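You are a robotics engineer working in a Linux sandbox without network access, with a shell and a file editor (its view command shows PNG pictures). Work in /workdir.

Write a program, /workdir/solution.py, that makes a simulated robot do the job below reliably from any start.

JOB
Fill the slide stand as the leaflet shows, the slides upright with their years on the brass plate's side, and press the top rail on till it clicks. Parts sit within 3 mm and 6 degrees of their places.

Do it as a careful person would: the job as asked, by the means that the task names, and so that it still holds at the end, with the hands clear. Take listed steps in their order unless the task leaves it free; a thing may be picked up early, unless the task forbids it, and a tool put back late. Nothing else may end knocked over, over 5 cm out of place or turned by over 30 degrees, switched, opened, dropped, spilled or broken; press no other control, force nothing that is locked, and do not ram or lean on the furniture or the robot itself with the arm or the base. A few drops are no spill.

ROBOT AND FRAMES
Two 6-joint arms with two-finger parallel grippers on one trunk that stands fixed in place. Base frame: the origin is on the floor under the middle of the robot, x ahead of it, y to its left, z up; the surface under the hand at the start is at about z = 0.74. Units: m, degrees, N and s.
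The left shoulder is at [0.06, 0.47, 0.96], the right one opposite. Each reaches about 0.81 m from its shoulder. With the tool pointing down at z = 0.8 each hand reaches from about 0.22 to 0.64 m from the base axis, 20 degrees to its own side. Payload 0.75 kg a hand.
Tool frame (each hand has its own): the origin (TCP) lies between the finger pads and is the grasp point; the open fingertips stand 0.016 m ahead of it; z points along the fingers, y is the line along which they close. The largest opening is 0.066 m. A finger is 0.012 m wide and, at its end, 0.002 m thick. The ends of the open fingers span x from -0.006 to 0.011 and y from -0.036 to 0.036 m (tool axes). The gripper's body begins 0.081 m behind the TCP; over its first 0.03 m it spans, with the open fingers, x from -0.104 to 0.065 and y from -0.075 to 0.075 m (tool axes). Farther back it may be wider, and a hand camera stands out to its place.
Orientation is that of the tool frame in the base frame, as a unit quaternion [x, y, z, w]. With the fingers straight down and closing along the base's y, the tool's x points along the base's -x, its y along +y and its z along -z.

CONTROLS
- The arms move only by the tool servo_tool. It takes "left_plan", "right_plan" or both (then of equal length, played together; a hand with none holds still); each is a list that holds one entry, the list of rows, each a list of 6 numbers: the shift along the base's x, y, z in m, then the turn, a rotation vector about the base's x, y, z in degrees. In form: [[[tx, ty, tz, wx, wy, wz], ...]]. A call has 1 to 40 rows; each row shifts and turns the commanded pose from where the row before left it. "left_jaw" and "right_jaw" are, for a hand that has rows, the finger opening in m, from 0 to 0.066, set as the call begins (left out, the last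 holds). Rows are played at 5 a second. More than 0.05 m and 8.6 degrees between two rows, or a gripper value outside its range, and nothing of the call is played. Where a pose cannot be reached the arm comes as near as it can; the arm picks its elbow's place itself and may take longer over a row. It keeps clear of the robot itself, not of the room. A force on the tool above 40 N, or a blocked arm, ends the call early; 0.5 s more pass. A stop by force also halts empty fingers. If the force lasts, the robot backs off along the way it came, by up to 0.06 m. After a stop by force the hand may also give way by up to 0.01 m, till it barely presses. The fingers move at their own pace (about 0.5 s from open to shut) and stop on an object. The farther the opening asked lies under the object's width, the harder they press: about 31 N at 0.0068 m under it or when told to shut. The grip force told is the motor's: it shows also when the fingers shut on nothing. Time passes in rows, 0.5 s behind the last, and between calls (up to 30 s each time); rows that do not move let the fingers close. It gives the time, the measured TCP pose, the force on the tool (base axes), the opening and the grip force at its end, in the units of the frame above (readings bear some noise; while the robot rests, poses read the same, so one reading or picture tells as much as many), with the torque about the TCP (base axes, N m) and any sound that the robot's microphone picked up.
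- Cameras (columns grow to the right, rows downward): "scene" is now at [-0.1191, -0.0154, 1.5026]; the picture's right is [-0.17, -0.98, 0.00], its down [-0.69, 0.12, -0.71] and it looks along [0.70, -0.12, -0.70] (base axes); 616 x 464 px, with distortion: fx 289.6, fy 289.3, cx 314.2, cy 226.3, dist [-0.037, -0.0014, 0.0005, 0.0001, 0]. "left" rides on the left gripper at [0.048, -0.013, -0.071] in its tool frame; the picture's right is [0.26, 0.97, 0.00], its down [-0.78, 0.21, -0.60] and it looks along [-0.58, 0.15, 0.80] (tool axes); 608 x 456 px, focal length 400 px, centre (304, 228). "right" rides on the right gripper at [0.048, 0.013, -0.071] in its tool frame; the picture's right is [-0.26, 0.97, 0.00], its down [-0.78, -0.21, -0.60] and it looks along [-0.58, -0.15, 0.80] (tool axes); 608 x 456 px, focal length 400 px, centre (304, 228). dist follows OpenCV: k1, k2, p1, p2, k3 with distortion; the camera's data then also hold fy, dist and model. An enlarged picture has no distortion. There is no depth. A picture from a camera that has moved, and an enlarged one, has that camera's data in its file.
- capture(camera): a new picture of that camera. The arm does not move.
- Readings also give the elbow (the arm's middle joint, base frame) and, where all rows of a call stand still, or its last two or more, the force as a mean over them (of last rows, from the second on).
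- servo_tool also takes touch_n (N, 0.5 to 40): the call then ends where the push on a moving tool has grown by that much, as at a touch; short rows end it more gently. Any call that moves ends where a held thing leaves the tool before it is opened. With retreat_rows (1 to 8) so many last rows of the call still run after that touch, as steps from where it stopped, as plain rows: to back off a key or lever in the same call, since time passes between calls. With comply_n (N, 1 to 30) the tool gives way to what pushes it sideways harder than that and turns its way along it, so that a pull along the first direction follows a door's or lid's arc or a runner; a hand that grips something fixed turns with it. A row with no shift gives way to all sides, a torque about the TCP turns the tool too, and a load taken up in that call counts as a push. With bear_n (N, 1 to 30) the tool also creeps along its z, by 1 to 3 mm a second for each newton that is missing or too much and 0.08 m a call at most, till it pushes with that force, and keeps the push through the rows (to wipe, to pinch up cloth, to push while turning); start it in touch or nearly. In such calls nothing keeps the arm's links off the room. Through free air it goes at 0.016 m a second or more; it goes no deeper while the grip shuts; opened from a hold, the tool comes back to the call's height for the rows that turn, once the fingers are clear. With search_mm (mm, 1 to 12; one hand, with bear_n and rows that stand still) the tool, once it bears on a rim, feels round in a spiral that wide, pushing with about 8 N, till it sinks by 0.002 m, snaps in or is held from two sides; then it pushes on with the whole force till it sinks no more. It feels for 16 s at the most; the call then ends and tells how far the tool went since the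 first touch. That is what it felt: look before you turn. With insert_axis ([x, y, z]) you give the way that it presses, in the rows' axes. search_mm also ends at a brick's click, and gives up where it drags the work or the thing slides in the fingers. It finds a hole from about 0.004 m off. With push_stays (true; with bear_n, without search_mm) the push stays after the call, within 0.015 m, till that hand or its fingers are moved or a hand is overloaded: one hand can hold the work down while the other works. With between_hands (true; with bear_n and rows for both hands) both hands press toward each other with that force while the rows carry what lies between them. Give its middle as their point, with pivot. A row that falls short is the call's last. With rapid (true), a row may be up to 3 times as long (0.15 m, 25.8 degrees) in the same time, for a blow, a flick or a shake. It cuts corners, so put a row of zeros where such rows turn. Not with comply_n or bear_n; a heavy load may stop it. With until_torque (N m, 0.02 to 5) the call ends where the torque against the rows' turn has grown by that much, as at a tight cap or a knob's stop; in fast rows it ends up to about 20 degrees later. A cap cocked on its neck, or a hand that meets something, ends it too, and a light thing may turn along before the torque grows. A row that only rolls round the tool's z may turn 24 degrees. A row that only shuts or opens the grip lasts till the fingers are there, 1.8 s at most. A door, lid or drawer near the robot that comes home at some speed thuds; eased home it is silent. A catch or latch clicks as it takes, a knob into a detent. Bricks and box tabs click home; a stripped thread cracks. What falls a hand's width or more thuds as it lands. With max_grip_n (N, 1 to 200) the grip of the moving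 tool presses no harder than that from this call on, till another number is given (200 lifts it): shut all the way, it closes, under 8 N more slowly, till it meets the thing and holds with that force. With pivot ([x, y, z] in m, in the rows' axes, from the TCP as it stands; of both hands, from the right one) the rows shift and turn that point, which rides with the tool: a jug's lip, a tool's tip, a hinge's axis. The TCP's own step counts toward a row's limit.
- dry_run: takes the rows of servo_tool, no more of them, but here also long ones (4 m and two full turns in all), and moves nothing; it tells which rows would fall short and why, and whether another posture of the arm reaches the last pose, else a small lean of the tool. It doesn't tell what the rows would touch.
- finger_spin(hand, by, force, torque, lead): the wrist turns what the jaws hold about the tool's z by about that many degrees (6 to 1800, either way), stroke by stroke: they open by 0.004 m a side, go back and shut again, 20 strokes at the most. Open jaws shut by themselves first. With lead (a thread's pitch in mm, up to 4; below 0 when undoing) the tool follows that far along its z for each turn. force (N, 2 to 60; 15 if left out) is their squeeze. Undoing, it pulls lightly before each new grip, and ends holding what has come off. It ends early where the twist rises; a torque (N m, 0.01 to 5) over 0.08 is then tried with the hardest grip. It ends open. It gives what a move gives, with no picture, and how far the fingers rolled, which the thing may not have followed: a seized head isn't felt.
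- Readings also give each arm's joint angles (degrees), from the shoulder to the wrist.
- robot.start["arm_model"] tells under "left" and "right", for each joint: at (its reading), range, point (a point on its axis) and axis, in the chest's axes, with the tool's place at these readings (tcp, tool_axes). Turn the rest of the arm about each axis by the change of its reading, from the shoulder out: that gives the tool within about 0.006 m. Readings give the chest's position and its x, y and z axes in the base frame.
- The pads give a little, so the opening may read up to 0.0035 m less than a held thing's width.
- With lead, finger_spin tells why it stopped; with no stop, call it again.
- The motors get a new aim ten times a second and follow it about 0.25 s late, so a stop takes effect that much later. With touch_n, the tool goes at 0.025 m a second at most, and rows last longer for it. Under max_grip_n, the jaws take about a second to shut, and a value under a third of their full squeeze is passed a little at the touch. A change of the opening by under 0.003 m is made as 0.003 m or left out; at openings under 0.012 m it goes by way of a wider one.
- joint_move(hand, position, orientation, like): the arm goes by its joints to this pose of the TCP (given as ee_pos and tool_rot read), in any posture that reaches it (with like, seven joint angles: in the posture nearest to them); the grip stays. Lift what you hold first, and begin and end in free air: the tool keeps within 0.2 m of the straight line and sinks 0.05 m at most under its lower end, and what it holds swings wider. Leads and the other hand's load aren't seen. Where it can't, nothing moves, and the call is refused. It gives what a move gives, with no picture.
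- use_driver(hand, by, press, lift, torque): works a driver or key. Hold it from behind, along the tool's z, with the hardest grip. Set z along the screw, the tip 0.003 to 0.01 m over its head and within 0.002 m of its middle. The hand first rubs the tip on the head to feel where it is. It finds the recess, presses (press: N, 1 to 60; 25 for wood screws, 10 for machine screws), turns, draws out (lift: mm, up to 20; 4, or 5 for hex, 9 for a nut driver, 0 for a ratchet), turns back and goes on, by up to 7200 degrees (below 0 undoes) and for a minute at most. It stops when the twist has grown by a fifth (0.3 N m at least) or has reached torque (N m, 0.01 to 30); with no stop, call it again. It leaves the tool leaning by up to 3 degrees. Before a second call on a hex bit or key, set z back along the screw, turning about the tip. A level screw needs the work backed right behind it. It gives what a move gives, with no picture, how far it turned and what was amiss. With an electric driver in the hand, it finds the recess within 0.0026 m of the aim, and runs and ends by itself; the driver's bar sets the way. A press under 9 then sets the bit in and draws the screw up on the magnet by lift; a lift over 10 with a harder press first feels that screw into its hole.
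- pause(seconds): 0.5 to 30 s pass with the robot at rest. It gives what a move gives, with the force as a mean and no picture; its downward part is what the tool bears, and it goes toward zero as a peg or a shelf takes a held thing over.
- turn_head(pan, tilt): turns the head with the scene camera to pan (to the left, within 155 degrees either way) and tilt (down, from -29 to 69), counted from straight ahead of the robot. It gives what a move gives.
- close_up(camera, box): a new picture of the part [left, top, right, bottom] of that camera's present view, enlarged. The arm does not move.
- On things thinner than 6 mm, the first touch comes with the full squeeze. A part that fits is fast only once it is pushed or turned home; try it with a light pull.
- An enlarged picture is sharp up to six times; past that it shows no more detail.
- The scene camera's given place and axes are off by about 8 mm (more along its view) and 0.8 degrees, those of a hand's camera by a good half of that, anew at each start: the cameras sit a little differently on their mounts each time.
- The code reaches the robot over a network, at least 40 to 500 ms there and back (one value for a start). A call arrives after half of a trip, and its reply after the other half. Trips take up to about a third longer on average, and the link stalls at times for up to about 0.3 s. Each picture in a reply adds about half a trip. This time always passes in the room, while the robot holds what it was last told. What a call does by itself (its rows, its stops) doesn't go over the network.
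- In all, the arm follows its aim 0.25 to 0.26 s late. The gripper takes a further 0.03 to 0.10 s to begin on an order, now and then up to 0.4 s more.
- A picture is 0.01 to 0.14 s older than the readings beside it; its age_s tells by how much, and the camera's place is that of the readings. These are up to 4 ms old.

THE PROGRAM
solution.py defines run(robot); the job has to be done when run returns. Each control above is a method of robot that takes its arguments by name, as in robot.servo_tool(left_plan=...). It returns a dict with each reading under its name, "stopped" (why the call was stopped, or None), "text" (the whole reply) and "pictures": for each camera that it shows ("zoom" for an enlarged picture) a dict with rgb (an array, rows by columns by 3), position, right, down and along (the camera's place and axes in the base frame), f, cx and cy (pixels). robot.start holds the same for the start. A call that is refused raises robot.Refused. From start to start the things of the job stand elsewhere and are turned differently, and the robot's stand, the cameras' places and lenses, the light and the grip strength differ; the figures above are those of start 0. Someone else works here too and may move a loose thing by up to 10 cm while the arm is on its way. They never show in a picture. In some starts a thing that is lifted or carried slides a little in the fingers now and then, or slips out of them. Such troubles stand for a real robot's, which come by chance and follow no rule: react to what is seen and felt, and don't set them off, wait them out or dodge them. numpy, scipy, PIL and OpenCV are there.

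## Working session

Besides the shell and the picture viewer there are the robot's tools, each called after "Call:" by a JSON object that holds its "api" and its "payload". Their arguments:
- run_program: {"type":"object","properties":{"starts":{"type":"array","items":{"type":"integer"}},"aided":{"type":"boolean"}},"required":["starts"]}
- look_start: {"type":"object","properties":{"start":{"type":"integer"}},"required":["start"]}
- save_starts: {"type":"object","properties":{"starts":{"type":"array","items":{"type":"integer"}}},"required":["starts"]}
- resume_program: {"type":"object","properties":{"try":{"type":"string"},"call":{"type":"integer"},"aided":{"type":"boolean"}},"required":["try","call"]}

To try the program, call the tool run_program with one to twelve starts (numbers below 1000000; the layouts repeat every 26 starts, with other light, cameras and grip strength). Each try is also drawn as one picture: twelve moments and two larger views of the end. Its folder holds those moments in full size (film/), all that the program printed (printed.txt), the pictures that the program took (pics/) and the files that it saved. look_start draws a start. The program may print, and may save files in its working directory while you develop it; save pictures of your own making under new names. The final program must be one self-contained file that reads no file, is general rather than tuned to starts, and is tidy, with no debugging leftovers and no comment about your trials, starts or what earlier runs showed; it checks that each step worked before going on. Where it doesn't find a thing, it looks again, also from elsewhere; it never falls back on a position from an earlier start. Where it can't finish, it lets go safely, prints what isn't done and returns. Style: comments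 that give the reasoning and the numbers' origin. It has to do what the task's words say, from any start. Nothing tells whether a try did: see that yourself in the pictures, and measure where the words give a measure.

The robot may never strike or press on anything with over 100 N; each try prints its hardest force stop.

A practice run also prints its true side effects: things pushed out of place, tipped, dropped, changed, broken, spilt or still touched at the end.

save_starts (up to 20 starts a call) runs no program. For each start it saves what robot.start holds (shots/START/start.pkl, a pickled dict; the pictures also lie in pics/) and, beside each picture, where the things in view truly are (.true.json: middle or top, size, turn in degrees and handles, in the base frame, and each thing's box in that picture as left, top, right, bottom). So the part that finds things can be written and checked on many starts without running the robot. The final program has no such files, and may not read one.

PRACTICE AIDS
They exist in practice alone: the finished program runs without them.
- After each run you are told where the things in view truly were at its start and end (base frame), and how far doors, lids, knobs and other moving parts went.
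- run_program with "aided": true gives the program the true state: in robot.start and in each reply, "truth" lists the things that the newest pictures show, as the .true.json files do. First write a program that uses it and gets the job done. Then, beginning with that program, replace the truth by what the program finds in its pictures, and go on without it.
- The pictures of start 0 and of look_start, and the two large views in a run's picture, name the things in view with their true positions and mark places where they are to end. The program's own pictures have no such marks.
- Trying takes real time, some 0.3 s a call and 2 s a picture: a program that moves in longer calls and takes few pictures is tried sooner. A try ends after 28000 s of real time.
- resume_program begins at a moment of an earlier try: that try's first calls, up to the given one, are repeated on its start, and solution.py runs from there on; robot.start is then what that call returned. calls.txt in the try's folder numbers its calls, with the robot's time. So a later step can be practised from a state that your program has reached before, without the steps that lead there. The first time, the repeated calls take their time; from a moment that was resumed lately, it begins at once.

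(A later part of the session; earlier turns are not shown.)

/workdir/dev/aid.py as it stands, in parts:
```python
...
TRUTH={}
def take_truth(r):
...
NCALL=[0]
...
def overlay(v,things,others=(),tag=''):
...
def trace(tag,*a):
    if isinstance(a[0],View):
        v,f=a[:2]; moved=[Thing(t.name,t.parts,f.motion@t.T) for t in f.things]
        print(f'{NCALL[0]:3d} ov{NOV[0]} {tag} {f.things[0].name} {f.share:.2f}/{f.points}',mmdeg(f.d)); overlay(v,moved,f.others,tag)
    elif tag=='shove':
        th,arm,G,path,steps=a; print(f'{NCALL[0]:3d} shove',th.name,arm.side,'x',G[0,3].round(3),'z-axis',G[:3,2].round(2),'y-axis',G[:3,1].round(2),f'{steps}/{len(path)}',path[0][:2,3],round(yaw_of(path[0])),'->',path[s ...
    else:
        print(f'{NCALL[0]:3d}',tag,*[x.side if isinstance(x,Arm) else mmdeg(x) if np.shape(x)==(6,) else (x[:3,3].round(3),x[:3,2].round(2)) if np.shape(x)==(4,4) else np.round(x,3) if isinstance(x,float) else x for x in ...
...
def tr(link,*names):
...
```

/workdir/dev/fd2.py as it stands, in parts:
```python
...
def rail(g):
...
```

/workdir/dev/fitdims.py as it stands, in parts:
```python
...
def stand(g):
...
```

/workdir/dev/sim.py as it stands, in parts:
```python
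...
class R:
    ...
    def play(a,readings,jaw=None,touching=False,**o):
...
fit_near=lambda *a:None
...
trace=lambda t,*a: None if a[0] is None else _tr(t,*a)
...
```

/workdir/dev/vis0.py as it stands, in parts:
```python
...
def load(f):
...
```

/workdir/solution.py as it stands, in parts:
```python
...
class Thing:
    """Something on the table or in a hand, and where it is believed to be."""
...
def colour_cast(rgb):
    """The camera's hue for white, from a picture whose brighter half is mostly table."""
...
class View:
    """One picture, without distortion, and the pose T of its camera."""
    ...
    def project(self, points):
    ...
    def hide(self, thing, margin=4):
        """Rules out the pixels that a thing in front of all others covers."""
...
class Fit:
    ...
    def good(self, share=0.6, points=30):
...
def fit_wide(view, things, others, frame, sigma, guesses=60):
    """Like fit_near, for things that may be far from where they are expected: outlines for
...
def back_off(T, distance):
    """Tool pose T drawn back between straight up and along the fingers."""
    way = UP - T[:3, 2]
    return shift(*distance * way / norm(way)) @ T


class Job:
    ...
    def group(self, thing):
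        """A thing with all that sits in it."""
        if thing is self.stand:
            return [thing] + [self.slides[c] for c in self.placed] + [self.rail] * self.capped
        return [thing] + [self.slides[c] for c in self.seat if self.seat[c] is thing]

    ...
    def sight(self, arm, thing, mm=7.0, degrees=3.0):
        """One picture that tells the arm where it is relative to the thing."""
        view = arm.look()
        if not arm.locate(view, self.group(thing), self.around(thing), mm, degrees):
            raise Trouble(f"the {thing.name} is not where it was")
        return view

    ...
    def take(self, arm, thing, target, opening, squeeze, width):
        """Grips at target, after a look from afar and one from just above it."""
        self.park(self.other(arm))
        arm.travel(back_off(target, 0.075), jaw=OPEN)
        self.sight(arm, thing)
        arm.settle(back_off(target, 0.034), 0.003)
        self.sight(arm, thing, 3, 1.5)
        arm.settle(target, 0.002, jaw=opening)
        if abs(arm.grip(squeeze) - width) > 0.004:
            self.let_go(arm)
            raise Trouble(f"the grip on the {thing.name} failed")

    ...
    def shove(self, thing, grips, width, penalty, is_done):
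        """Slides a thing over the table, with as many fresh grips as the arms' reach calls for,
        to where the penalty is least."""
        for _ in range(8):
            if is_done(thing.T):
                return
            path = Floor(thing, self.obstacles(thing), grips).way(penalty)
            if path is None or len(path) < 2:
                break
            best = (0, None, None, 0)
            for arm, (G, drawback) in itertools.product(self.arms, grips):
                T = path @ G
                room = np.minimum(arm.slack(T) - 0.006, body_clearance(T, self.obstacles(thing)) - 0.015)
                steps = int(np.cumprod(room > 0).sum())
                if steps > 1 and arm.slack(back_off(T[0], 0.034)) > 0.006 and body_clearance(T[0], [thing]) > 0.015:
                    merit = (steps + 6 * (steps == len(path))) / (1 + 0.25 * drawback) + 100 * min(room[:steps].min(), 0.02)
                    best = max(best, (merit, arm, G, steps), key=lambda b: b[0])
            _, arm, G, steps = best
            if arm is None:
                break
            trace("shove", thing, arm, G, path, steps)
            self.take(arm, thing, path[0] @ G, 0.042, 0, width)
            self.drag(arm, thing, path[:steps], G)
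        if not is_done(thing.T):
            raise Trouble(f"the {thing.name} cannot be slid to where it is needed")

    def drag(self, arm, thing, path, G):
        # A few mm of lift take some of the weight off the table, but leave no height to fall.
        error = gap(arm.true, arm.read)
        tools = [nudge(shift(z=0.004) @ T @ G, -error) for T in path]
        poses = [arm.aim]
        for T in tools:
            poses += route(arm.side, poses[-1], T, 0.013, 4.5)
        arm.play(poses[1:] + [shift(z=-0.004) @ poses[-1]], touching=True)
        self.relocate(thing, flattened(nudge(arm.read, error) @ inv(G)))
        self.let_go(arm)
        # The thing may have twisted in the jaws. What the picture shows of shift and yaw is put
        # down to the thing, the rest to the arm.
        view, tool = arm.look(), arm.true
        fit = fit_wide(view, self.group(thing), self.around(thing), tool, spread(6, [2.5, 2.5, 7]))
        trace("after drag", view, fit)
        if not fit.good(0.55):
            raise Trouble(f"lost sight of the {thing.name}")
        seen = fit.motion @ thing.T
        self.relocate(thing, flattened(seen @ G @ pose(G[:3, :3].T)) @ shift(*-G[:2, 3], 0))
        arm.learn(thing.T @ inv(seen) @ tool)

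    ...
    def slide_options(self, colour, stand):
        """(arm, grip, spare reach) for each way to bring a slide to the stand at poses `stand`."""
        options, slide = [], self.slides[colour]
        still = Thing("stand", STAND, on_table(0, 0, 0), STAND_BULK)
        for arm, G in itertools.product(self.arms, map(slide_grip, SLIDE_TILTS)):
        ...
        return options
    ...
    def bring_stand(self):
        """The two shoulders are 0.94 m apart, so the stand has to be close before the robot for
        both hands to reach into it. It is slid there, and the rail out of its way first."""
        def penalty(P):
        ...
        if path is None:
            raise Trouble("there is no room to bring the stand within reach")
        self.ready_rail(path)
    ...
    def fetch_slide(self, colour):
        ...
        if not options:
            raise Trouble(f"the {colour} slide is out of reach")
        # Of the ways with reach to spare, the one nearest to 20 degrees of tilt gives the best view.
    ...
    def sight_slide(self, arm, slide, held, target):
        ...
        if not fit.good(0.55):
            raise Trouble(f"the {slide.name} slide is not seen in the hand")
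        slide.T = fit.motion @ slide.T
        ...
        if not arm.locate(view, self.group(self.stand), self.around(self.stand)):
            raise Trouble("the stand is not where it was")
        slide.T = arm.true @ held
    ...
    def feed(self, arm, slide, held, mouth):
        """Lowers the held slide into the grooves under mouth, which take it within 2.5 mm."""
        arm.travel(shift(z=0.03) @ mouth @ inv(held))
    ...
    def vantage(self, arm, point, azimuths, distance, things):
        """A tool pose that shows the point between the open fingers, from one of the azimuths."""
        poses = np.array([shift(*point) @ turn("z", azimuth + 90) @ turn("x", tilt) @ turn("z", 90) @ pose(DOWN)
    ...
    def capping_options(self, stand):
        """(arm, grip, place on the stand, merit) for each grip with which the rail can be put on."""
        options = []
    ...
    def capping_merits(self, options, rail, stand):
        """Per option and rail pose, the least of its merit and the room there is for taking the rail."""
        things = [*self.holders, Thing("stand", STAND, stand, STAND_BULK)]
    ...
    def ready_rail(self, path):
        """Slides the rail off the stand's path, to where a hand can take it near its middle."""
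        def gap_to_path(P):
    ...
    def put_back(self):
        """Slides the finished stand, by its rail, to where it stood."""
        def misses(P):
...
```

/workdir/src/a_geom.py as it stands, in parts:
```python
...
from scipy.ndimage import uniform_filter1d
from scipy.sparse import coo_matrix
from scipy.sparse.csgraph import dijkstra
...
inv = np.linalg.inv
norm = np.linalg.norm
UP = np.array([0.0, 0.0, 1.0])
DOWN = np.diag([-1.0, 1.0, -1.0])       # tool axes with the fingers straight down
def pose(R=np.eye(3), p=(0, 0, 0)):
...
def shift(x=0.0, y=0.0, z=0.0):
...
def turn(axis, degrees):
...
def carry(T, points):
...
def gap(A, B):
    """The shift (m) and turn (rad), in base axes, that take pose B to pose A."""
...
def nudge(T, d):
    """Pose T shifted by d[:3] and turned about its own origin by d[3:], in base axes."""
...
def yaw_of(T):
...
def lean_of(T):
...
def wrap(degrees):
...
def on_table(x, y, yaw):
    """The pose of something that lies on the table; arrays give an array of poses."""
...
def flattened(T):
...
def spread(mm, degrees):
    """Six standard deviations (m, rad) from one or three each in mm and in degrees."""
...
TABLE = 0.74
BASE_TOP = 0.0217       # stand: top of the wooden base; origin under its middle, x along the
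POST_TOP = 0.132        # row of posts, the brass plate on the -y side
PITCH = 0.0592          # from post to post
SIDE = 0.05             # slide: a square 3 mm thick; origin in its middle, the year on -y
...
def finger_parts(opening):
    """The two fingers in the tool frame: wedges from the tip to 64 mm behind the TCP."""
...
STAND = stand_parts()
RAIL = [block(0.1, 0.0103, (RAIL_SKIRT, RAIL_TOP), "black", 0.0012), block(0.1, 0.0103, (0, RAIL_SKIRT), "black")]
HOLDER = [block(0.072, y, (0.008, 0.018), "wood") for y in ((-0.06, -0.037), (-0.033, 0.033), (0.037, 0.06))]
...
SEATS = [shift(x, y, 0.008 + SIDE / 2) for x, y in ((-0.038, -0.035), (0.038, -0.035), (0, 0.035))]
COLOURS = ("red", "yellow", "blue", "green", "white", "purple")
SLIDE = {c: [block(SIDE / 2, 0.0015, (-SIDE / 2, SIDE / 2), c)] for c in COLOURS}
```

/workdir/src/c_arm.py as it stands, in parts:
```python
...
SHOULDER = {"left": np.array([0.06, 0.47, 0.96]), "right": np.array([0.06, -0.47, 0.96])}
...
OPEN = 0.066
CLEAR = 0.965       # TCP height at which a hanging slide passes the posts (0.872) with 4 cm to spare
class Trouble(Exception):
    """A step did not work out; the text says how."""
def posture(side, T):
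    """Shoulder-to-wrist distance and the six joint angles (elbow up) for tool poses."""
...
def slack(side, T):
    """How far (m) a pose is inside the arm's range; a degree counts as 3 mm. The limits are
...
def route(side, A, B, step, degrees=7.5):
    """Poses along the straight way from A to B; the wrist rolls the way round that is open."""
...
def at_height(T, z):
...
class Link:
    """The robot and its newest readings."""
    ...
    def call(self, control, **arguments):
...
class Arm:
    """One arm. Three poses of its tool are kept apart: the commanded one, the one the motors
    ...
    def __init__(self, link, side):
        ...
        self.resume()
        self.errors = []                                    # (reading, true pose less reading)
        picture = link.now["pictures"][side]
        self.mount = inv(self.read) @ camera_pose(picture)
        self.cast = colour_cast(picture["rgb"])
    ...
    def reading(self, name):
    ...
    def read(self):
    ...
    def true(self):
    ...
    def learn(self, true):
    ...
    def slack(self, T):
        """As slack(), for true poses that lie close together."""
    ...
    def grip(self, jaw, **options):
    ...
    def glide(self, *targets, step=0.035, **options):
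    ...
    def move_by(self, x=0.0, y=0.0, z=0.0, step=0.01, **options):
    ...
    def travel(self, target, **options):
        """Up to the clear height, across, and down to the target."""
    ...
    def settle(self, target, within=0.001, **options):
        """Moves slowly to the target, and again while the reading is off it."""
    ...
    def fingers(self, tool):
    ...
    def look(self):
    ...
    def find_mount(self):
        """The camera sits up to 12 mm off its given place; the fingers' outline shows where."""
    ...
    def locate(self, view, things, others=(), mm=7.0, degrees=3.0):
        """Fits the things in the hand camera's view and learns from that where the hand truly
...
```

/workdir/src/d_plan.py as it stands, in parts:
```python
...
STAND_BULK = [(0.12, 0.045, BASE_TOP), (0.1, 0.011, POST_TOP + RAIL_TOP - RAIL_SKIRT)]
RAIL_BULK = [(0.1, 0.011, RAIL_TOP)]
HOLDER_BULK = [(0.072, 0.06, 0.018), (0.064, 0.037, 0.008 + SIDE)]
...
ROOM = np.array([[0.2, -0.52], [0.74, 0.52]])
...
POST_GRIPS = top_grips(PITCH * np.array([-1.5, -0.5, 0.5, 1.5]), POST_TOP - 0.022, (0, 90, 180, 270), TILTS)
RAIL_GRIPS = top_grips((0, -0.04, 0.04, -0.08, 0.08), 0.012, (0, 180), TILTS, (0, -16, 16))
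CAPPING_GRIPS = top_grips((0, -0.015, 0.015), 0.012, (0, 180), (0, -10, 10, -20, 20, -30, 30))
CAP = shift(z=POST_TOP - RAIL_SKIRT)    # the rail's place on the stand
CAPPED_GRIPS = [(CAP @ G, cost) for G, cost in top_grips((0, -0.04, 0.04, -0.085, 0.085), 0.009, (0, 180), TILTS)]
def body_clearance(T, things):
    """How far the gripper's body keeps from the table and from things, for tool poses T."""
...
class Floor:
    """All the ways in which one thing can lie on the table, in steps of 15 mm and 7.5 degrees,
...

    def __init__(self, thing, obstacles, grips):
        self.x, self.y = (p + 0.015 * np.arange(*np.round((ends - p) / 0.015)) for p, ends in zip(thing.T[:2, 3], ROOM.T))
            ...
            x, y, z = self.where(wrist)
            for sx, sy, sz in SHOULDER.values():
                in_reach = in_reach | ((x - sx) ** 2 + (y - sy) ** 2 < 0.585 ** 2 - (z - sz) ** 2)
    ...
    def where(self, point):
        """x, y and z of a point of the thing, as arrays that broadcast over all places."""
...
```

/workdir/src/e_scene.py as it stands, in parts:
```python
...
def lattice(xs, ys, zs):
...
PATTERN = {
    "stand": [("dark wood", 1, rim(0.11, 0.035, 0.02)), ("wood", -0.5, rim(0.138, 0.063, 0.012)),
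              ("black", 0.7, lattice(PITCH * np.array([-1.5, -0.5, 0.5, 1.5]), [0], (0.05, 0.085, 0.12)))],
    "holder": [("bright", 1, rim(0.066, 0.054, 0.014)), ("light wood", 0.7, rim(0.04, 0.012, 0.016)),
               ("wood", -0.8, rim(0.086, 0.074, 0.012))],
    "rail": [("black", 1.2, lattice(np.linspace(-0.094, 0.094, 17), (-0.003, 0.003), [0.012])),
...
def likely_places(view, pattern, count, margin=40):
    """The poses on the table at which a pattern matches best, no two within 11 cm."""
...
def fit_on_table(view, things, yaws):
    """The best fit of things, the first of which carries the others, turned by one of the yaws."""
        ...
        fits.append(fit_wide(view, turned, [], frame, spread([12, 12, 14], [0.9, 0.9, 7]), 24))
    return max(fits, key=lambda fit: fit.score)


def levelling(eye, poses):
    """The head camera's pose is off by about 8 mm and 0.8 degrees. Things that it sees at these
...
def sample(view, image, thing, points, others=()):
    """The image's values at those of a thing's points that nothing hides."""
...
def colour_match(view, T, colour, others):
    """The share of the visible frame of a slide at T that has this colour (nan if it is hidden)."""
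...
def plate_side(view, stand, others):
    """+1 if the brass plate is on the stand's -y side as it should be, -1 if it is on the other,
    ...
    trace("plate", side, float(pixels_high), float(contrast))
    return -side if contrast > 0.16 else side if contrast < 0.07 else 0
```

```bash
cd /workdir; python3 - <<'EOF'
s=open('src/e_scene.py').read()
s=s.replace("return -side if contrast > 0.16 else side if contrast < 0.07 else 0","return -side if contrast > 0.08 else side if contrast < 0.04 else 0")
s=s.replace('''    return max(fits, key=lambda fit: fit.score)
''','''        if fits[-1].good(0.74, 120):
            break
    return max(fits, key=lambda fit: fit.score)
''')
s+='''

def year_contrast(view, slide):
    """How much the brightness varies on the band of a slide where the year should stand."""
    light = sample(view, view.light, slide, lattice(np.linspace(-0.012, 0.012, 40), [-0.0015], (0.0165, 0.018, 0.0195)))
    return np.ptp(np.percentile(light, (10, 90))) if len(light) > 60 else np.nan


class Head:
    """The head camera, turned to the table."""

    def __init__(self, link):
        self.link = link
        link.call("turn_head", pan=0, tilt=50)
        self.cast = np.zeros(3)
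        self.full = View(link.call("capture", camera="scene")["pictures"]["scene"], self.cast)

    def zoom(self, points):
        pixels, size = self.full.project(points), self.full.size
        half = np.clip(np.max(np.ptp(pixels, axis=0) / size), 1 / 6, 1) * size / 2
        middle = np.clip((pixels.min(0) + pixels.max(0)) / 2, half, size - half)
        box = np.r_[middle - half, middle + half].round().astype(int).tolist()
        return self.link.call("close_up", camera="scene", box=box)["pictures"]["zoom"]

    def overview(self):
        picture = self.zoom(lattice(*ROOM.T, [TABLE]))
        self.cast = colour_cast(picture["rgb"])
        return View(picture, self.cast)

    def find(self, overview, name, parts, count=1):
        """(pose, enlarged view) for that many things of a kind: the likeliest places in the
        overview are enlarged until the model fits."""
        found, corners = [], np.vstack([part.corners for part in parts])
        for T, _ in likely_places(overview, PATTERN[name], count + 2):
            view = View(self.zoom(np.vstack([carry(shift(x, y) @ T, corners)
                                             for x in (-0.025, 0.025) for y in (-0.025, 0.025)])), self.cast)
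            fit = fit_on_table(view, [Thing(name, parts, T)], (0, 90, 25, 115, 65, 155) if name == "holder" else (0, 15, -15))
            trace("survey", view, fit)
            if fit.good(0.55, 80):
                found.append((fit.motion @ fit.things[0].T, view))
            if len(found) == count:
                return found
        raise Trouble(f"the head camera does not find the {name}")
'''
open('src/e_scene.py','w').write(s)

s=open('src/a_geom.py').read()
s=s.replace("from scipy.sparse import coo_matrix","from scipy.optimize import linear_sum_assignment\nfrom scipy.sparse import coo_matrix")
open('src/a_geom.py','w').write(s)

s=open('src/c_arm.py').read()
s=s.replace('''        self.errors = []                                    # (reading, true pose less reading)
''','''        self.errors = []                                    # (reading, true pose less reading)
        self.load, self.held = None, None                   # what it carries, and its pose in the hand
''')
open('src/c_arm.py','w').write(s)
EOF
cat > src/f_job.py <<'EOF'


# --------------------------------------------------------------------------------------
# The job
# --------------------------------------------------------------------------------------
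# The leaflet, seen from the brass plate: 1972 (red), 1974 (yellow) and 1975 (blue) from left to
# right below, then 1979 (green), 1981 (white) and 1984 (purple) above them.
SLOT = {c: shift(PITCH * (i % 3 - 1), 0, BASE_TOP + SIDE * (i // 3 + 0.5)) for i, c in enumerate(COLOURS)}
MOUTH = {c: at_height(SLOT[c], POST_TOP + SIDE / 2) for c in COLOURS}     # about to enter its grooves
SLIDE_TILTS = (0, 10, 20, 30, 38)
HALF_TURN = turn("z", 180)


def back_off(T, distance):
    """Tool pose T drawn back between straight up and along the fingers."""
    way = UP - T[:3, 2]
    return shift(*distance * way / norm(way)) @ T


def same_way(T, before):
    """T or T turned end for end, whichever is nearer to the pose before."""
    return T @ HALF_TURN if before is not None and T[:3, 0] @ before[:3, 0] < 0 else T


class Job:
    def __init__(self, robot):
        self.link = Link(robot)
        self.arms = [Arm(self.link, side) for side in SHOULDER]
        self.head = None
        self.stand = Thing("stand", STAND, None, STAND_BULK)
        self.rail = Thing("rail", RAIL, None, RAIL_BULK)
        self.holders = []
        self.slides = {c: Thing(c, SLIDE[c], None) for c in COLOURS}
        self.seat = {}          # colour: holder
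        self.placed = []        # colours in the stand
        self.origin = None      # where the stand belongs; set once its plate has been found
        self.capped = False

    # ---- what stands where -------------------------------------------------------------

    def group(self, thing):
        """A thing with all that sits in it."""
        if thing is self.stand:
            return [thing] + [self.slides[c] for c in self.placed] + [self.rail] * self.capped
        return [thing] + [self.slides[c] for c in self.seat if self.seat[c] is thing]

    def relocate(self, thing, T):
        for member in self.group(thing)[1:]:
            member.T = T @ inv(thing.T) @ member.T
        thing.T = T

    def carrier(self, thing):
        """The arm that has the thing in its hand, if any."""
        return next((arm for arm in self.arms if arm.load is thing), None)

    @property
    def rail_lies(self):
        return not self.capped and not self.carrier(self.rail)

    def obstacles(self, *but):
        return [t for t in [self.stand, *self.holders] + [self.rail] * self.rail_lies if t not in but]

    def around(self, *but):
        return [member for t in self.obstacles(*but) for member in self.group(t)]

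    def other(self, arm):
        return self.arms[1 - self.arms.index(arm)]

    def park(self, *arms):
        for arm in arms:
            if norm(arm.read[:3, 3] - arm.home[:3, 3]) > 0.04:
                arm.travel(arm.home)

    def survey(self):
        """Finds everything on the table afresh, with the hands out of the picture."""
        self.park(*self.arms)
        if self.head is None:
            for arm in self.arms:
                arm.find_mount()
            self.head = Head(self.link)
        overview = self.head.overview()
        found = self.head.find(overview, "stand", STAND) + self.head.find(overview, "holder", HOLDER, 2)
        if self.rail_lies:
            found += self.head.find(overview, "rail", RAIL)
        level = levelling(overview.T[:3, 3], [T for T, _ in found])
        poses, views = [flattened(level @ T) for T, _ in found], [view for _, view in found]
        for view, T, (seen, _) in zip(views, poses, found):
            view.T = T @ inv(seen) @ view.T
        self.relocate(self.stand, same_way(poses[0], self.stand.T))
        if self.rail_lies:
            self.rail.T = poses[3]
        if self.holders:
            distances = [[norm(gap(holder.T, T)[:2]) for T in poses[1:3]] for holder in self.holders]
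            for holder, i in zip(self.holders, linear_sum_assignment(distances)[1]):
                self.relocate(holder, same_way(poses[1 + i], holder.T))
        else:
            self.find_slides(poses[1:3], views[1:3])
        if self.origin is None:
            self.find_plate(views[0])
            self.origin = self.stand.T
        trace("surveyed", self)

    def find_slides(self, poses, views):
        """Which way round the two holders lie, and which slide stands in which seat."""
        holders, matches = [], []
        for T, view in zip(poses, views):
            holder, ways = Thing("holder", HOLDER, T, HOLDER_BULK), (T, T @ HALF_TURN)
            match = np.nan_to_num([[[colour_match(view, way @ seat, c, [holder, self.stand]) for c in COLOURS]
                                    for seat in SEATS] for way in ways], nan=0.5)
            best = match.max(2).sum(1).argmax()
            holder.T = ways[best]
            holders.append(holder)
            matches += list(match[best])
        seats, colours = linear_sum_assignment(matches, maximize=True)
        if np.sort(np.array(matches)[seats, colours])[1] < 0.5:     # one may be hidden; it is the one left over
            raise Trouble("the six slides are not all seen in their holders")
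        self.holders = holders
        for seat, colour in zip(seats, np.array(COLOURS)[colours]):
            self.seat[colour] = holders[seat // 3]
            self.slides[colour].T = holders[seat // 3].T @ SEATS[seat % 3]

    def find_plate(self, view):
        """Turns the stand's model so that its plate lies where the real one does. If the head
        sees neither long side well, the hands look."""
        side = plate_side(view, self.stand, self.around(self.stand))
        for arm in sorted(self.arms, key=lambda a: norm(SHOULDER[a.side] - self.stand.T[:3, 3])):
            if side == 0:
                eye = SHOULDER[arm.side] + [0.2, 0, 0]
                face = np.sign(carry(inv(self.stand.T), eye)[1])
                azimuths = yaw_of(self.stand.T) + face * np.array([90, 65, 115, 45, 135])
                arm.travel(self.vantage(arm, carry(self.stand.T, [0, 0, 0.04]), azimuths, 0.33, (15, 25, 35)))
                side = plate_side(self.sight(arm, self.stand), self.stand, self.around(self.stand))
        if side == 0:
            raise Trouble("the brass plate is not seen")
        if side < 0:
            self.stand.T = self.stand.T @ HALF_TURN

    def sight(self, arm, thing, mm=7.0, degrees=3.0):
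        """One picture that tells the arm where it is relative to the thing."""
        view = arm.look()
        if not arm.locate(view, self.group(thing), self.around(thing), mm, degrees):
            raise Trouble(f"the {thing.name} is not where it was")
        return view

    def vantage(self, arm, point, azimuths, distance, tilts=(0, 12, 24)):
        """A tool pose that shows the point between the open fingers, from one of the azimuths."""
        poses = np.array([shift(*point) @ turn("z", azimuth + 90) @ turn("x", tilt) @ turn("z", 90) @ pose(DOWN)
                          @ shift(*-distance * arm.mount[:3, 2] - arm.mount[:3, 3])
                          for azimuth in azimuths for tilt in tilts])
        room = np.minimum(arm.slack(poses), body_clearance(poses, self.obstacles()) - 0.02)
        roll = np.abs(posture(arm.side, poses)[1][5] - posture(arm.side, arm.read)[1][5])
        return poses[np.argmax(np.minimum(room, 0.02) - roll / 20000)]

    # ---- taking hold, and sliding things over the table --------------------------------

    def approach(self, arm, thing, target):
        """Comes to just above the target, with a look from afar and one from there."""
        self.park(self.other(arm))
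        arm.travel(back_off(target, 0.075), jaw=OPEN)
        self.sight(arm, thing)
        arm.settle(back_off(target, 0.034), 0.003)
        return self.sight(arm, thing, 3, 1.5)

    def seize(self, arm, thing, target, opening, squeeze, width):
        arm.settle(target, 0.002, jaw=opening)
        if abs(arm.grip(squeeze) - width) > 0.004:
            raise Trouble(f"the grip on the {thing.name} failed")

    def let_go(self, arm):
        arm.load = None
        arm.grip(np.clip(arm.reading("width") + 0.012, 0.045, OPEN))
        arm.glide(back_off(arm.true, 0.055), step=0.015)

    def shove(self, thing, grips, width, penalty, is_done):
        """Slides a thing over the table, with as many fresh grips as the arms' reach calls for,
        to where the penalty is least."""
        for _ in range(8):
            if is_done(thing.T):
                return
            arms = [arm for arm in self.arms if arm.load is None]
            path = Floor(thing, self.obstacles(thing), grips, arms).way(penalty)
            if path is None or len(path) < 2:
                break
            best = (0, None, None, 0)
            for arm, (G, drawback) in itertools.product(arms, grips):
                T = path @ G
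                room = np.minimum(arm.slack(T) - 0.006, body_clearance(T, self.obstacles(thing)) - 0.015)
                steps = int(np.cumprod(room > 0).sum())
                if steps > 1 and arm.slack(back_off(T[0], 0.034)) > 0.006 and body_clearance(T[0], [thing]) > 0.015:
                    merit = (steps + 6 * (steps == len(path))) / (1 + 0.25 * drawback) + 100 * min(room[:steps].min(), 0.02)
                    best = max(best, (merit, arm, G, steps), key=lambda b: b[0])
            _, arm, G, steps = best
            if arm is None:
                break
            trace("shove", thing, arm, G, path, steps)
            self.approach(arm, thing, path[0] @ G)
            self.seize(arm, thing, path[0] @ G, 0.042, 0, width)
            self.drag(arm, thing, path[:steps], G)
        if not is_done(thing.T):
            raise Trouble(f"the {thing.name} cannot be slid to where it is needed")

    def drag(self, arm, thing, path, G):
        # A few mm of lift take some of the weight off the table, but leave no height to fall.
        error = gap(arm.true, arm.read)
        tools = [nudge(shift(z=0.004) @ T @ G, -error) for T in path]
        poses = [arm.aim]
        for T in tools:
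            poses += route(arm.side, poses[-1], T, 0.013, 4.5)
        try:
            arm.play(poses[1:] + [shift(z=-0.004) @ poses[-1]], touching=True)
        finally:
            self.relocate(thing, flattened(nudge(arm.read, error) @ inv(G)))
        self.let_go(arm)
        # The thing may have twisted in the jaws. What the picture shows of shift and yaw is put
        # down to the thing, the rest to the arm.
        view, tool = arm.look(), arm.true
        fit = fit_wide(view, self.group(thing), self.around(thing), tool, spread(6, [2.5, 2.5, 7]))
        trace("after drag", view, fit)
        if not fit.good(0.55):
            raise Trouble(f"lost sight of the {thing.name}")
        seen = fit.motion @ thing.T
        self.relocate(thing, flattened(seen @ G @ pose(G[:3, :3].T)) @ shift(*-G[:2, 3], 0))
        arm.learn(thing.T @ inv(seen) @ tool)

    # ---- the work place ----------------------------------------------------------------

    def slide_options(self, colour, stand):
        """(arm, grip, spare reach) for each way to bring a slide to the stand at poses `stand`."""
        options, slide = [], self.slides[colour]
        entering = stand @ shift(z=0.02) @ MOUTH[colour]
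        arm = self.carrier(slide)
        if arm:
            return [(arm, inv(arm.held), arm.slack(entering @ inv(arm.held)))]
        still = Thing("stand", STAND, on_table(0, 0, 0), STAND_BULK)
        for arm, G in itertools.product(self.arms, map(slide_grip, SLIDE_TILTS)):
            taking = slide.T @ G
            spare = arm.slack(np.array([taking, shift(z=0.025) @ taking])).min() + 0.015
            if spare > 0.015:
                spare = np.minimum(spare, arm.slack(entering @ G))
                options.append((arm, G, np.minimum(spare, body_clearance(still.T @ inv(stand) @ taking, [still]))))
        return options

    def ease(self, stand, colours):
        """The spare reach for the most awkward of these slides."""
        return np.min([np.max([np.full(stand.shape[:-2], -1.0)] + [o[2] for o in self.slide_options(c, stand)], axis=0)
                       for c in colours], axis=0)

    def bring_stand(self, colour):
        """The two shoulders are 0.94 m apart, so the stand has to be close before the robot for
        both hands to reach into it. It is slid there, and the rail out of its way first."""
        def penalty(P):
            cost = np.full(len(P), np.inf)
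            near = (P[:, 0, 3] < 0.46) & (np.abs(P[:, 1, 3]) < 0.2)
            if near.any():
                cost[near] = 40 * np.maximum(0.035 - self.ease(P[near], to_do), 0)
            return cost

        to_do = [c for c in COLOURS if c not in self.placed]
        if self.ease(self.stand.T, [colour]) > 0.008 and (self.placed or self.ease(self.stand.T, to_do) > 0.02
                                                          or self.carrier(self.slides[colour])):
            return
        path = Floor(self.stand, self.holders, POST_GRIPS, self.arms).way(penalty)
        if path is None:
            raise Trouble("there is no room to bring the stand within reach")
        self.ready_rail(path)
        self.shove(self.stand, POST_GRIPS, 0.0125, penalty, lambda T: self.ease(T, to_do) > 0.02)

    # ---- slides ------------------------------------------------------------------------

    def fetch_slide(self, colour):
        slide, holder = self.slides[colour], self.seat[colour]
        options = self.slide_options(colour, self.stand.T)
        if not options:
            raise Trouble(f"the {colour} slide is out of reach")
        # Of the ways with reach to spare, the one nearest to 20 degrees of tilt gives the best view.
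        arm, G, spare = max(options, key=lambda o: min(o[2], 0.035) - abs(lean_of(o[1]) - 160) / 5000)
        trace("slide", colour, arm, G, spare)
        view = self.approach(arm, holder, slide.T @ G)
        # The slide is free to stand anywhere along its groove.
        fit = fit_near([view], [slide], [t for t in self.group(holder) if t is not slide], slide.T, spread([3, 0.3, 0.3], 0.3))
        trace("slide", view, fit)
        if fit.good(0.55):
            slide.T = fit.motion @ slide.T
        trace("year", float(year_contrast(view, slide)))
        self.seize(arm, slide, slide.T @ G, 0.064, 0.044, SIDE - 0.001)
        arm.load, arm.held = slide, inv(arm.true) @ slide.T
        del self.seat[colour]
        arm.move_by(z=0.028, step=0.007)

    def sight_slide(self, arm, target):
        """One picture of the held slide and the stand. Returns how far the slide is off the target."""
        view, slide = arm.look(), arm.load
        slide.T = arm.true @ arm.held
        pivot = shift(z=SIDE / 2 - 0.008)       # it turns in the jaws about the line of closing
        fit = fit_near([view], [slide], self.group(self.stand), slide.T @ pivot, spread(1.5, [3, 1.5, 1.5]))
        if not fit.good(0.8):
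            fit = max(fit, fit_wide(view, [slide], self.group(self.stand), slide.T @ pivot, spread(3, [8, 4, 3])),
                      key=lambda f: f.score)
        trace("held", view, fit)
        if not fit.good(0.55):
            raise Trouble(f"the {slide.name} slide is not seen in the hand")
        slide.T = fit.motion @ slide.T
        arm.held = inv(arm.true) @ slide.T
        view.hide(slide)
        if not arm.locate(view, self.group(self.stand), self.around(self.stand)):
            raise Trouble("the stand is not where it was")
        slide.T = arm.true @ arm.held
        return gap(inv(target) @ slide.T, np.eye(4))

    def feed(self, arm, mouth):
        """Lowers the held slide into the grooves under mouth, which take it within 2.5 mm."""
        self.park(self.other(arm))
        arm.travel(shift(z=0.03) @ mouth @ inv(arm.held))
        self.sight_slide(arm, mouth)
        for _ in range(6):
            arm.settle(shift(z=0.006) @ mouth @ inv(arm.held))
            off = self.sight_slide(arm, mouth)
            trace("over", off)
            if np.abs(off[:2]).max() > 0.0013 or norm(off[3:]) > np.radians(2):
                continue
            arm.glide(shift(z=-0.012) @ mouth @ inv(arm.held), step=0.005)
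            off = self.sight_slide(arm, mouth)
            trace("in", off)
            if off[2] < -0.006 and np.abs(off[:2]).max() < 0.0025:
                # On till the fingertips are 3 mm above the posts.
                tips = min(carry(arm.true, p.corners)[:, 2].min() for p in finger_parts(SIDE))
                arm.move_by(z=TABLE + POST_TOP + 0.003 - tips, step=0.006)
                return
        raise Trouble(f"the {arm.load.name} slide does not go into its grooves")

    def fill(self, colour):
        slide = self.slides[colour]
        self.bring_stand(colour)
        if not self.carrier(slide):
            self.fetch_slide(colour)
        arm = self.carrier(slide)
        self.feed(arm, self.stand.T @ MOUTH[colour])
        arm.grip(0.06)
        arm.load = None
        slide.T = self.stand.T @ SLOT[colour]
        self.placed.append(colour)
        arm.move_by(z=0.025, jaw=OPEN)
        faces = yaw_of(self.stand.T) + np.array([-90, 90])
        arm.glide(self.vantage(arm, slide.T[:3, 3], faces, 0.27))
        view = self.sight(arm, self.stand)
        fit = fit_near([view], [slide], [t for t in self.group(self.stand) if t is not slide], slide.T, spread(1, 1))
        trace("seated", view, fit)

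    # ---- the rail ----------------------------------------------------------------------

    def capping_options(self, stand):
        """(arm, grip, place on the stand, merit) for each grip with which the rail can be put on."""
        options = []
        for arm, (G, drawback) in itertools.product(self.arms, CAPPING_GRIPS):
            caps = np.array([stand @ CAP, stand @ CAP @ HALF_TURN])
            spare = arm.slack(shift(z=0.035) @ caps @ G)
            if spare.max() > 0.012:
                options.append((arm, G, caps[spare.argmax()], min(spare.max(), 0.03) - drawback / 200))
        return options

    def capping_merits(self, options, rail, stand):
        """Per option and rail pose, the least of its merit and the room there is for taking the rail."""
        things = [*self.holders, Thing("stand", STAND, stand, STAND_BULK)]
        merits = np.array([np.minimum(merit, arm.slack(rail @ G)) for arm, G, _, merit in options])
        for merit, (_, G, _, _) in zip(merits, options):
            worth = (merit > 0) & (merit > merits.max(0) - 0.008)
            merit[worth] = np.minimum(merit[worth], body_clearance(rail[worth] @ G, things) - 0.005)
            merit[~worth] = np.minimum(merit[~worth], 0)
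        return merits

    def ready_rail(self, path):
        """Slides the rail off the stand's path, to where a hand can take it near its middle."""
        def gap_to_path(P):
            points = P[..., None, :3, 3] + np.linspace(-0.1, 0.1, 9)[:, None] * P[..., None, :3, 0]
            return np.min([(np.abs(carry(inv(T), points)[..., :2]) - STAND_BULK[0][:2]).max(-1).min(-1)
                           for T in path], axis=0) - RAIL_BULK[0][1]

        def ease(P):
            return self.capping_merits(options, P, path[-1]).max(0)

        def penalty(P):
            cost = np.where(gap_to_path(P) > 0.03, 0, np.inf)
            if np.any(cost == 0):
                cost[cost == 0] = 40 * np.maximum(0.02 - ease(P[cost == 0]), 0)
            return cost

        def is_done(T):
            if len(path) > 1:
                return gap_to_path(T) > 0.018
            return ease(T[None]) > 0.008

        options = self.capping_options(path[-1])
        self.shove(self.rail, RAIL_GRIPS, 0.02, penalty, is_done)

    def fetch_rail(self):
        self.ready_rail([self.stand.T])
        options = self.capping_options(self.stand.T)
        arm, G, _, _ = options[self.capping_merits(options, self.rail.T[None], self.stand.T).argmax()]
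        trace("cap", arm, G)
        self.approach(arm, self.rail, self.rail.T @ G)
        self.seize(arm, self.rail, self.rail.T @ G, 0.042, 0, 0.02)
        arm.load, arm.held = self.rail, inv(G)
        arm.move_by(z=0.02)

    def cap(self):
        if not self.carrier(self.rail):
            self.fetch_rail()
        arm = self.carrier(self.rail)
        cap = max((self.stand.T @ CAP, self.stand.T @ CAP @ HALF_TURN), key=lambda T: arm.slack(T @ inv(arm.held)))
        arm.travel(shift(z=0.035) @ cap @ inv(arm.held))
        watcher = self.other(arm)
        own, others = (np.degrees(np.arctan2(*(SHOULDER[a.side] - cap[:3, 3])[1::-1])) for a in (watcher, arm))
        sides = yaw_of(self.stand.T) + np.array([-135, -120, -105, -90, -75, -60, -45, 45, 60, 75, 90, 105, 120, 135])
        sides = sorted(sides, key=lambda a: abs(wrap(a - own)) + 2 * max(100 - abs(wrap(a - others)), 0))[:3]
        watcher.travel(self.vantage(watcher, cap[:3, 3], sides, 0.29), jaw=OPEN)
        return arm, cap

    def put_back(self):
        """Slides the finished stand, by its rail, to where it stood."""
        def misses(P):
            return (norm(P[..., :2, 3] - self.origin[:2, 3], axis=-1) / 0.05,
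                    np.abs(wrap(yaw_of(P) - yaw_of(self.origin))) / 30)

        # The task allows 5 cm and 30 degrees; 3 cm and 18 degrees leave room for what is mis-seen.
        self.shove(self.stand, CAPPED_GRIPS, 0.02, lambda P: 5 * np.hypot(*misses(P)), lambda T: max(misses(T)) < 0.6)

    # ---- setbacks ----------------------------------------------------------------------

    def withdraw(self):
        """After a setback: lets go of what is only being slid, and keeps what is being carried."""
        for arm in self.arms:
            if arm.load is None and arm.read[2, 3] < CLEAR - 0.03:
                self.let_go(arm)
EOF
python3 - <<'EOF'
s=open('/workdir/src/d_plan.py').read()
s=s.replace("def __init__(self, thing, obstacles, grips):","def __init__(self, thing, obstacles, grips, arms):")
s=s.replace("for sx, sy, sz in SHOULDER.values():","for sx, sy, sz in (SHOULDER[arm.side] for arm in arms):")
open('/workdir/src/d_plan.py','w').write(s)
s=open('/workdir/dev/aid.py').read()
s=s.replace('''    elif tag=='shove':''','''    elif tag=='surveyed':
        j=a[0]; print(f'{NCALL[0]:3d} surveyed',*[f'{t.name} {t.T[:2,3].round(3)} {yaw_of(t.T):.0f}' for t in j.obstacles()],'| truth',*[f"{n} {np.round(TRUTH[n]['centre'][:2],3)} {TRUTH[n]['yaw']:.0f}" for n in ('stand','rail') if n in TRUTH])
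    elif tag=='shove':''')
s+='''
def save_state(job,name):
    link=job.link; robot=link.robot; now=link.now; link.robot=link.now=None
    pickle.dump(job,open(name,'wb')); link.robot,link.now=robot,now
'''
open('/workdir/dev/aid.py','w').write(s)
EOF
cat > dev/e8.py <<'EOF'
def run(robot):
    job=Job(robot); take_truth(robot.start)
    for attempt in range(5):
        try:
            job.withdraw(); job.survey()
            for c in COLOURS:
                if c not in job.placed: job.fill(c)
            arm,cap=job.cap()
            job.rail.T=arm.true@arm.held
            for a in job.arms:
                v=a.look(); overlay(v,job.group(job.stand)+[job.rail])
            tr(job.link,'stand','rail')
            print('calls',NCALL[0],'time',job.link.now['time_s'],'cpu',time.process_time())
            st=dict(stand=job.stand.T,origin=job.origin,holders=[h.T for h in job.holders],side=arm.side,arms=[{k:v for k,v in a.__dict__.items() if k not in('link','load')} for a in job.arms])
            pickle.dump(st,open('state.pkl','wb'))
            break
        except Trouble as e: print(NCALL[0],'TROUBLE',e)
EOF
python3 dev/build.py aid.py e8.py; python3 -m py_compile solution.py; python3 -m pyflakes solution.py 2>/dev/null | head; cat dev/sim.py
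```

```text
"""Kinematic stand-in: checks the planning of all layouts without the simulator."""
from dv import *
import sys
import dv
exec(open('aid.py').read().replace("Link.call=call",""))
VERB='-v' in sys.argv
class R:
    def __init__(s,n): s.start=start(n); s.n=n
def fake(job):
    L=job.link; L.now=dict(L.now)
    def setp(a,T): L.now[a.side+'_ee_pos']=T[:3,3]; L.now[a.side+'_tool_rot']=Rotation.from_matrix(T[:3,:3]).as_quat()
    def play(a,readings,jaw=None,touching=False,**o):
        NCALL[0]+=1
        for T in readings:
            T=drawn_in(a.side,T); sl=slack(a.side,T); job.worst=min(job.worst,sl)
            if sl<0: print('   slack',a.side,round(sl,3),T[:3,3],posture(a.side,T)[1].round(0))
        if readings:
            d=norm(T[:3,3]-readings[-1][:3,3])
            if d>0.002 and VERB: print('   drawn in',round(d,3))
            setp(a,T); a.aim=a.read
        if jaw is not None: L.now[a.side+'_width']=jaw
    Arm.play=play
    Arm.look=lambda a:None
    Job.sight=lambda *a,**k:None
    def take(s,arm,thing,target,o,q,w):
        s.park(s.other(arm)); arm.travel(back_off(target,.075)); arm.glide(back_off(target,.034),target)
    Job.take=take
    def drag(s,arm,thing,path,G):
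        job.legs.append(thing.name[0]+str(len(path))); arm.play(list(path@G)); s.relocate(thing,path[-1]); s.let_go(arm)
    Job.drag=drag
    Job.sight_slide=lambda s,arm,slide,held,target:(held,gap(inv(target)@arm.true@held,np.eye(4)))
if not VERB: trace=lambda *a:None
fit_near=lambda *a:None
_tr=trace
trace=lambda t,*a: None if a[0] is None else _tr(t,*a)
dv.trace=trace; dv.fit_near=fit_near
for n in [int(a) for a in sys.argv[1:] if a.isdigit()] or range(26):
    t0=time.time(); job=Job(R(n)); job.worst=1; job.legs=[]; fake(job); job.park(*job.arms)
    for k,(c,y) in layout(n).items(): TRUTH[k]=dict(centre=c,yaw=y)
    job.link.call=lambda *a,**k:None
    true_survey(job); home=job.stand.T
    try:
        job.bring_stand(); w=job.stand.T
        for c in COLOURS: job.fill(c)
        arm,held,cap=job.cap()
        if hasattr(job,'put_back'):
            job.rail.T=cap; job.capped=True; job.origin=home; job.put_back(); job.legs.append(f'off {norm(job.stand.T[:2,3]-home[:2,3]):.3f} {wrap(yaw_of(job.stand.T)-yaw_of(home)):.0f}')
        print(n,'ok',job.legs,w[:2,3],round(yaw_of(w)),'worst',round(job.worst,3),round(time.time()-t0),'s')
    except Trouble as e: print(n,'TROUBLE',e,job.legs)
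```

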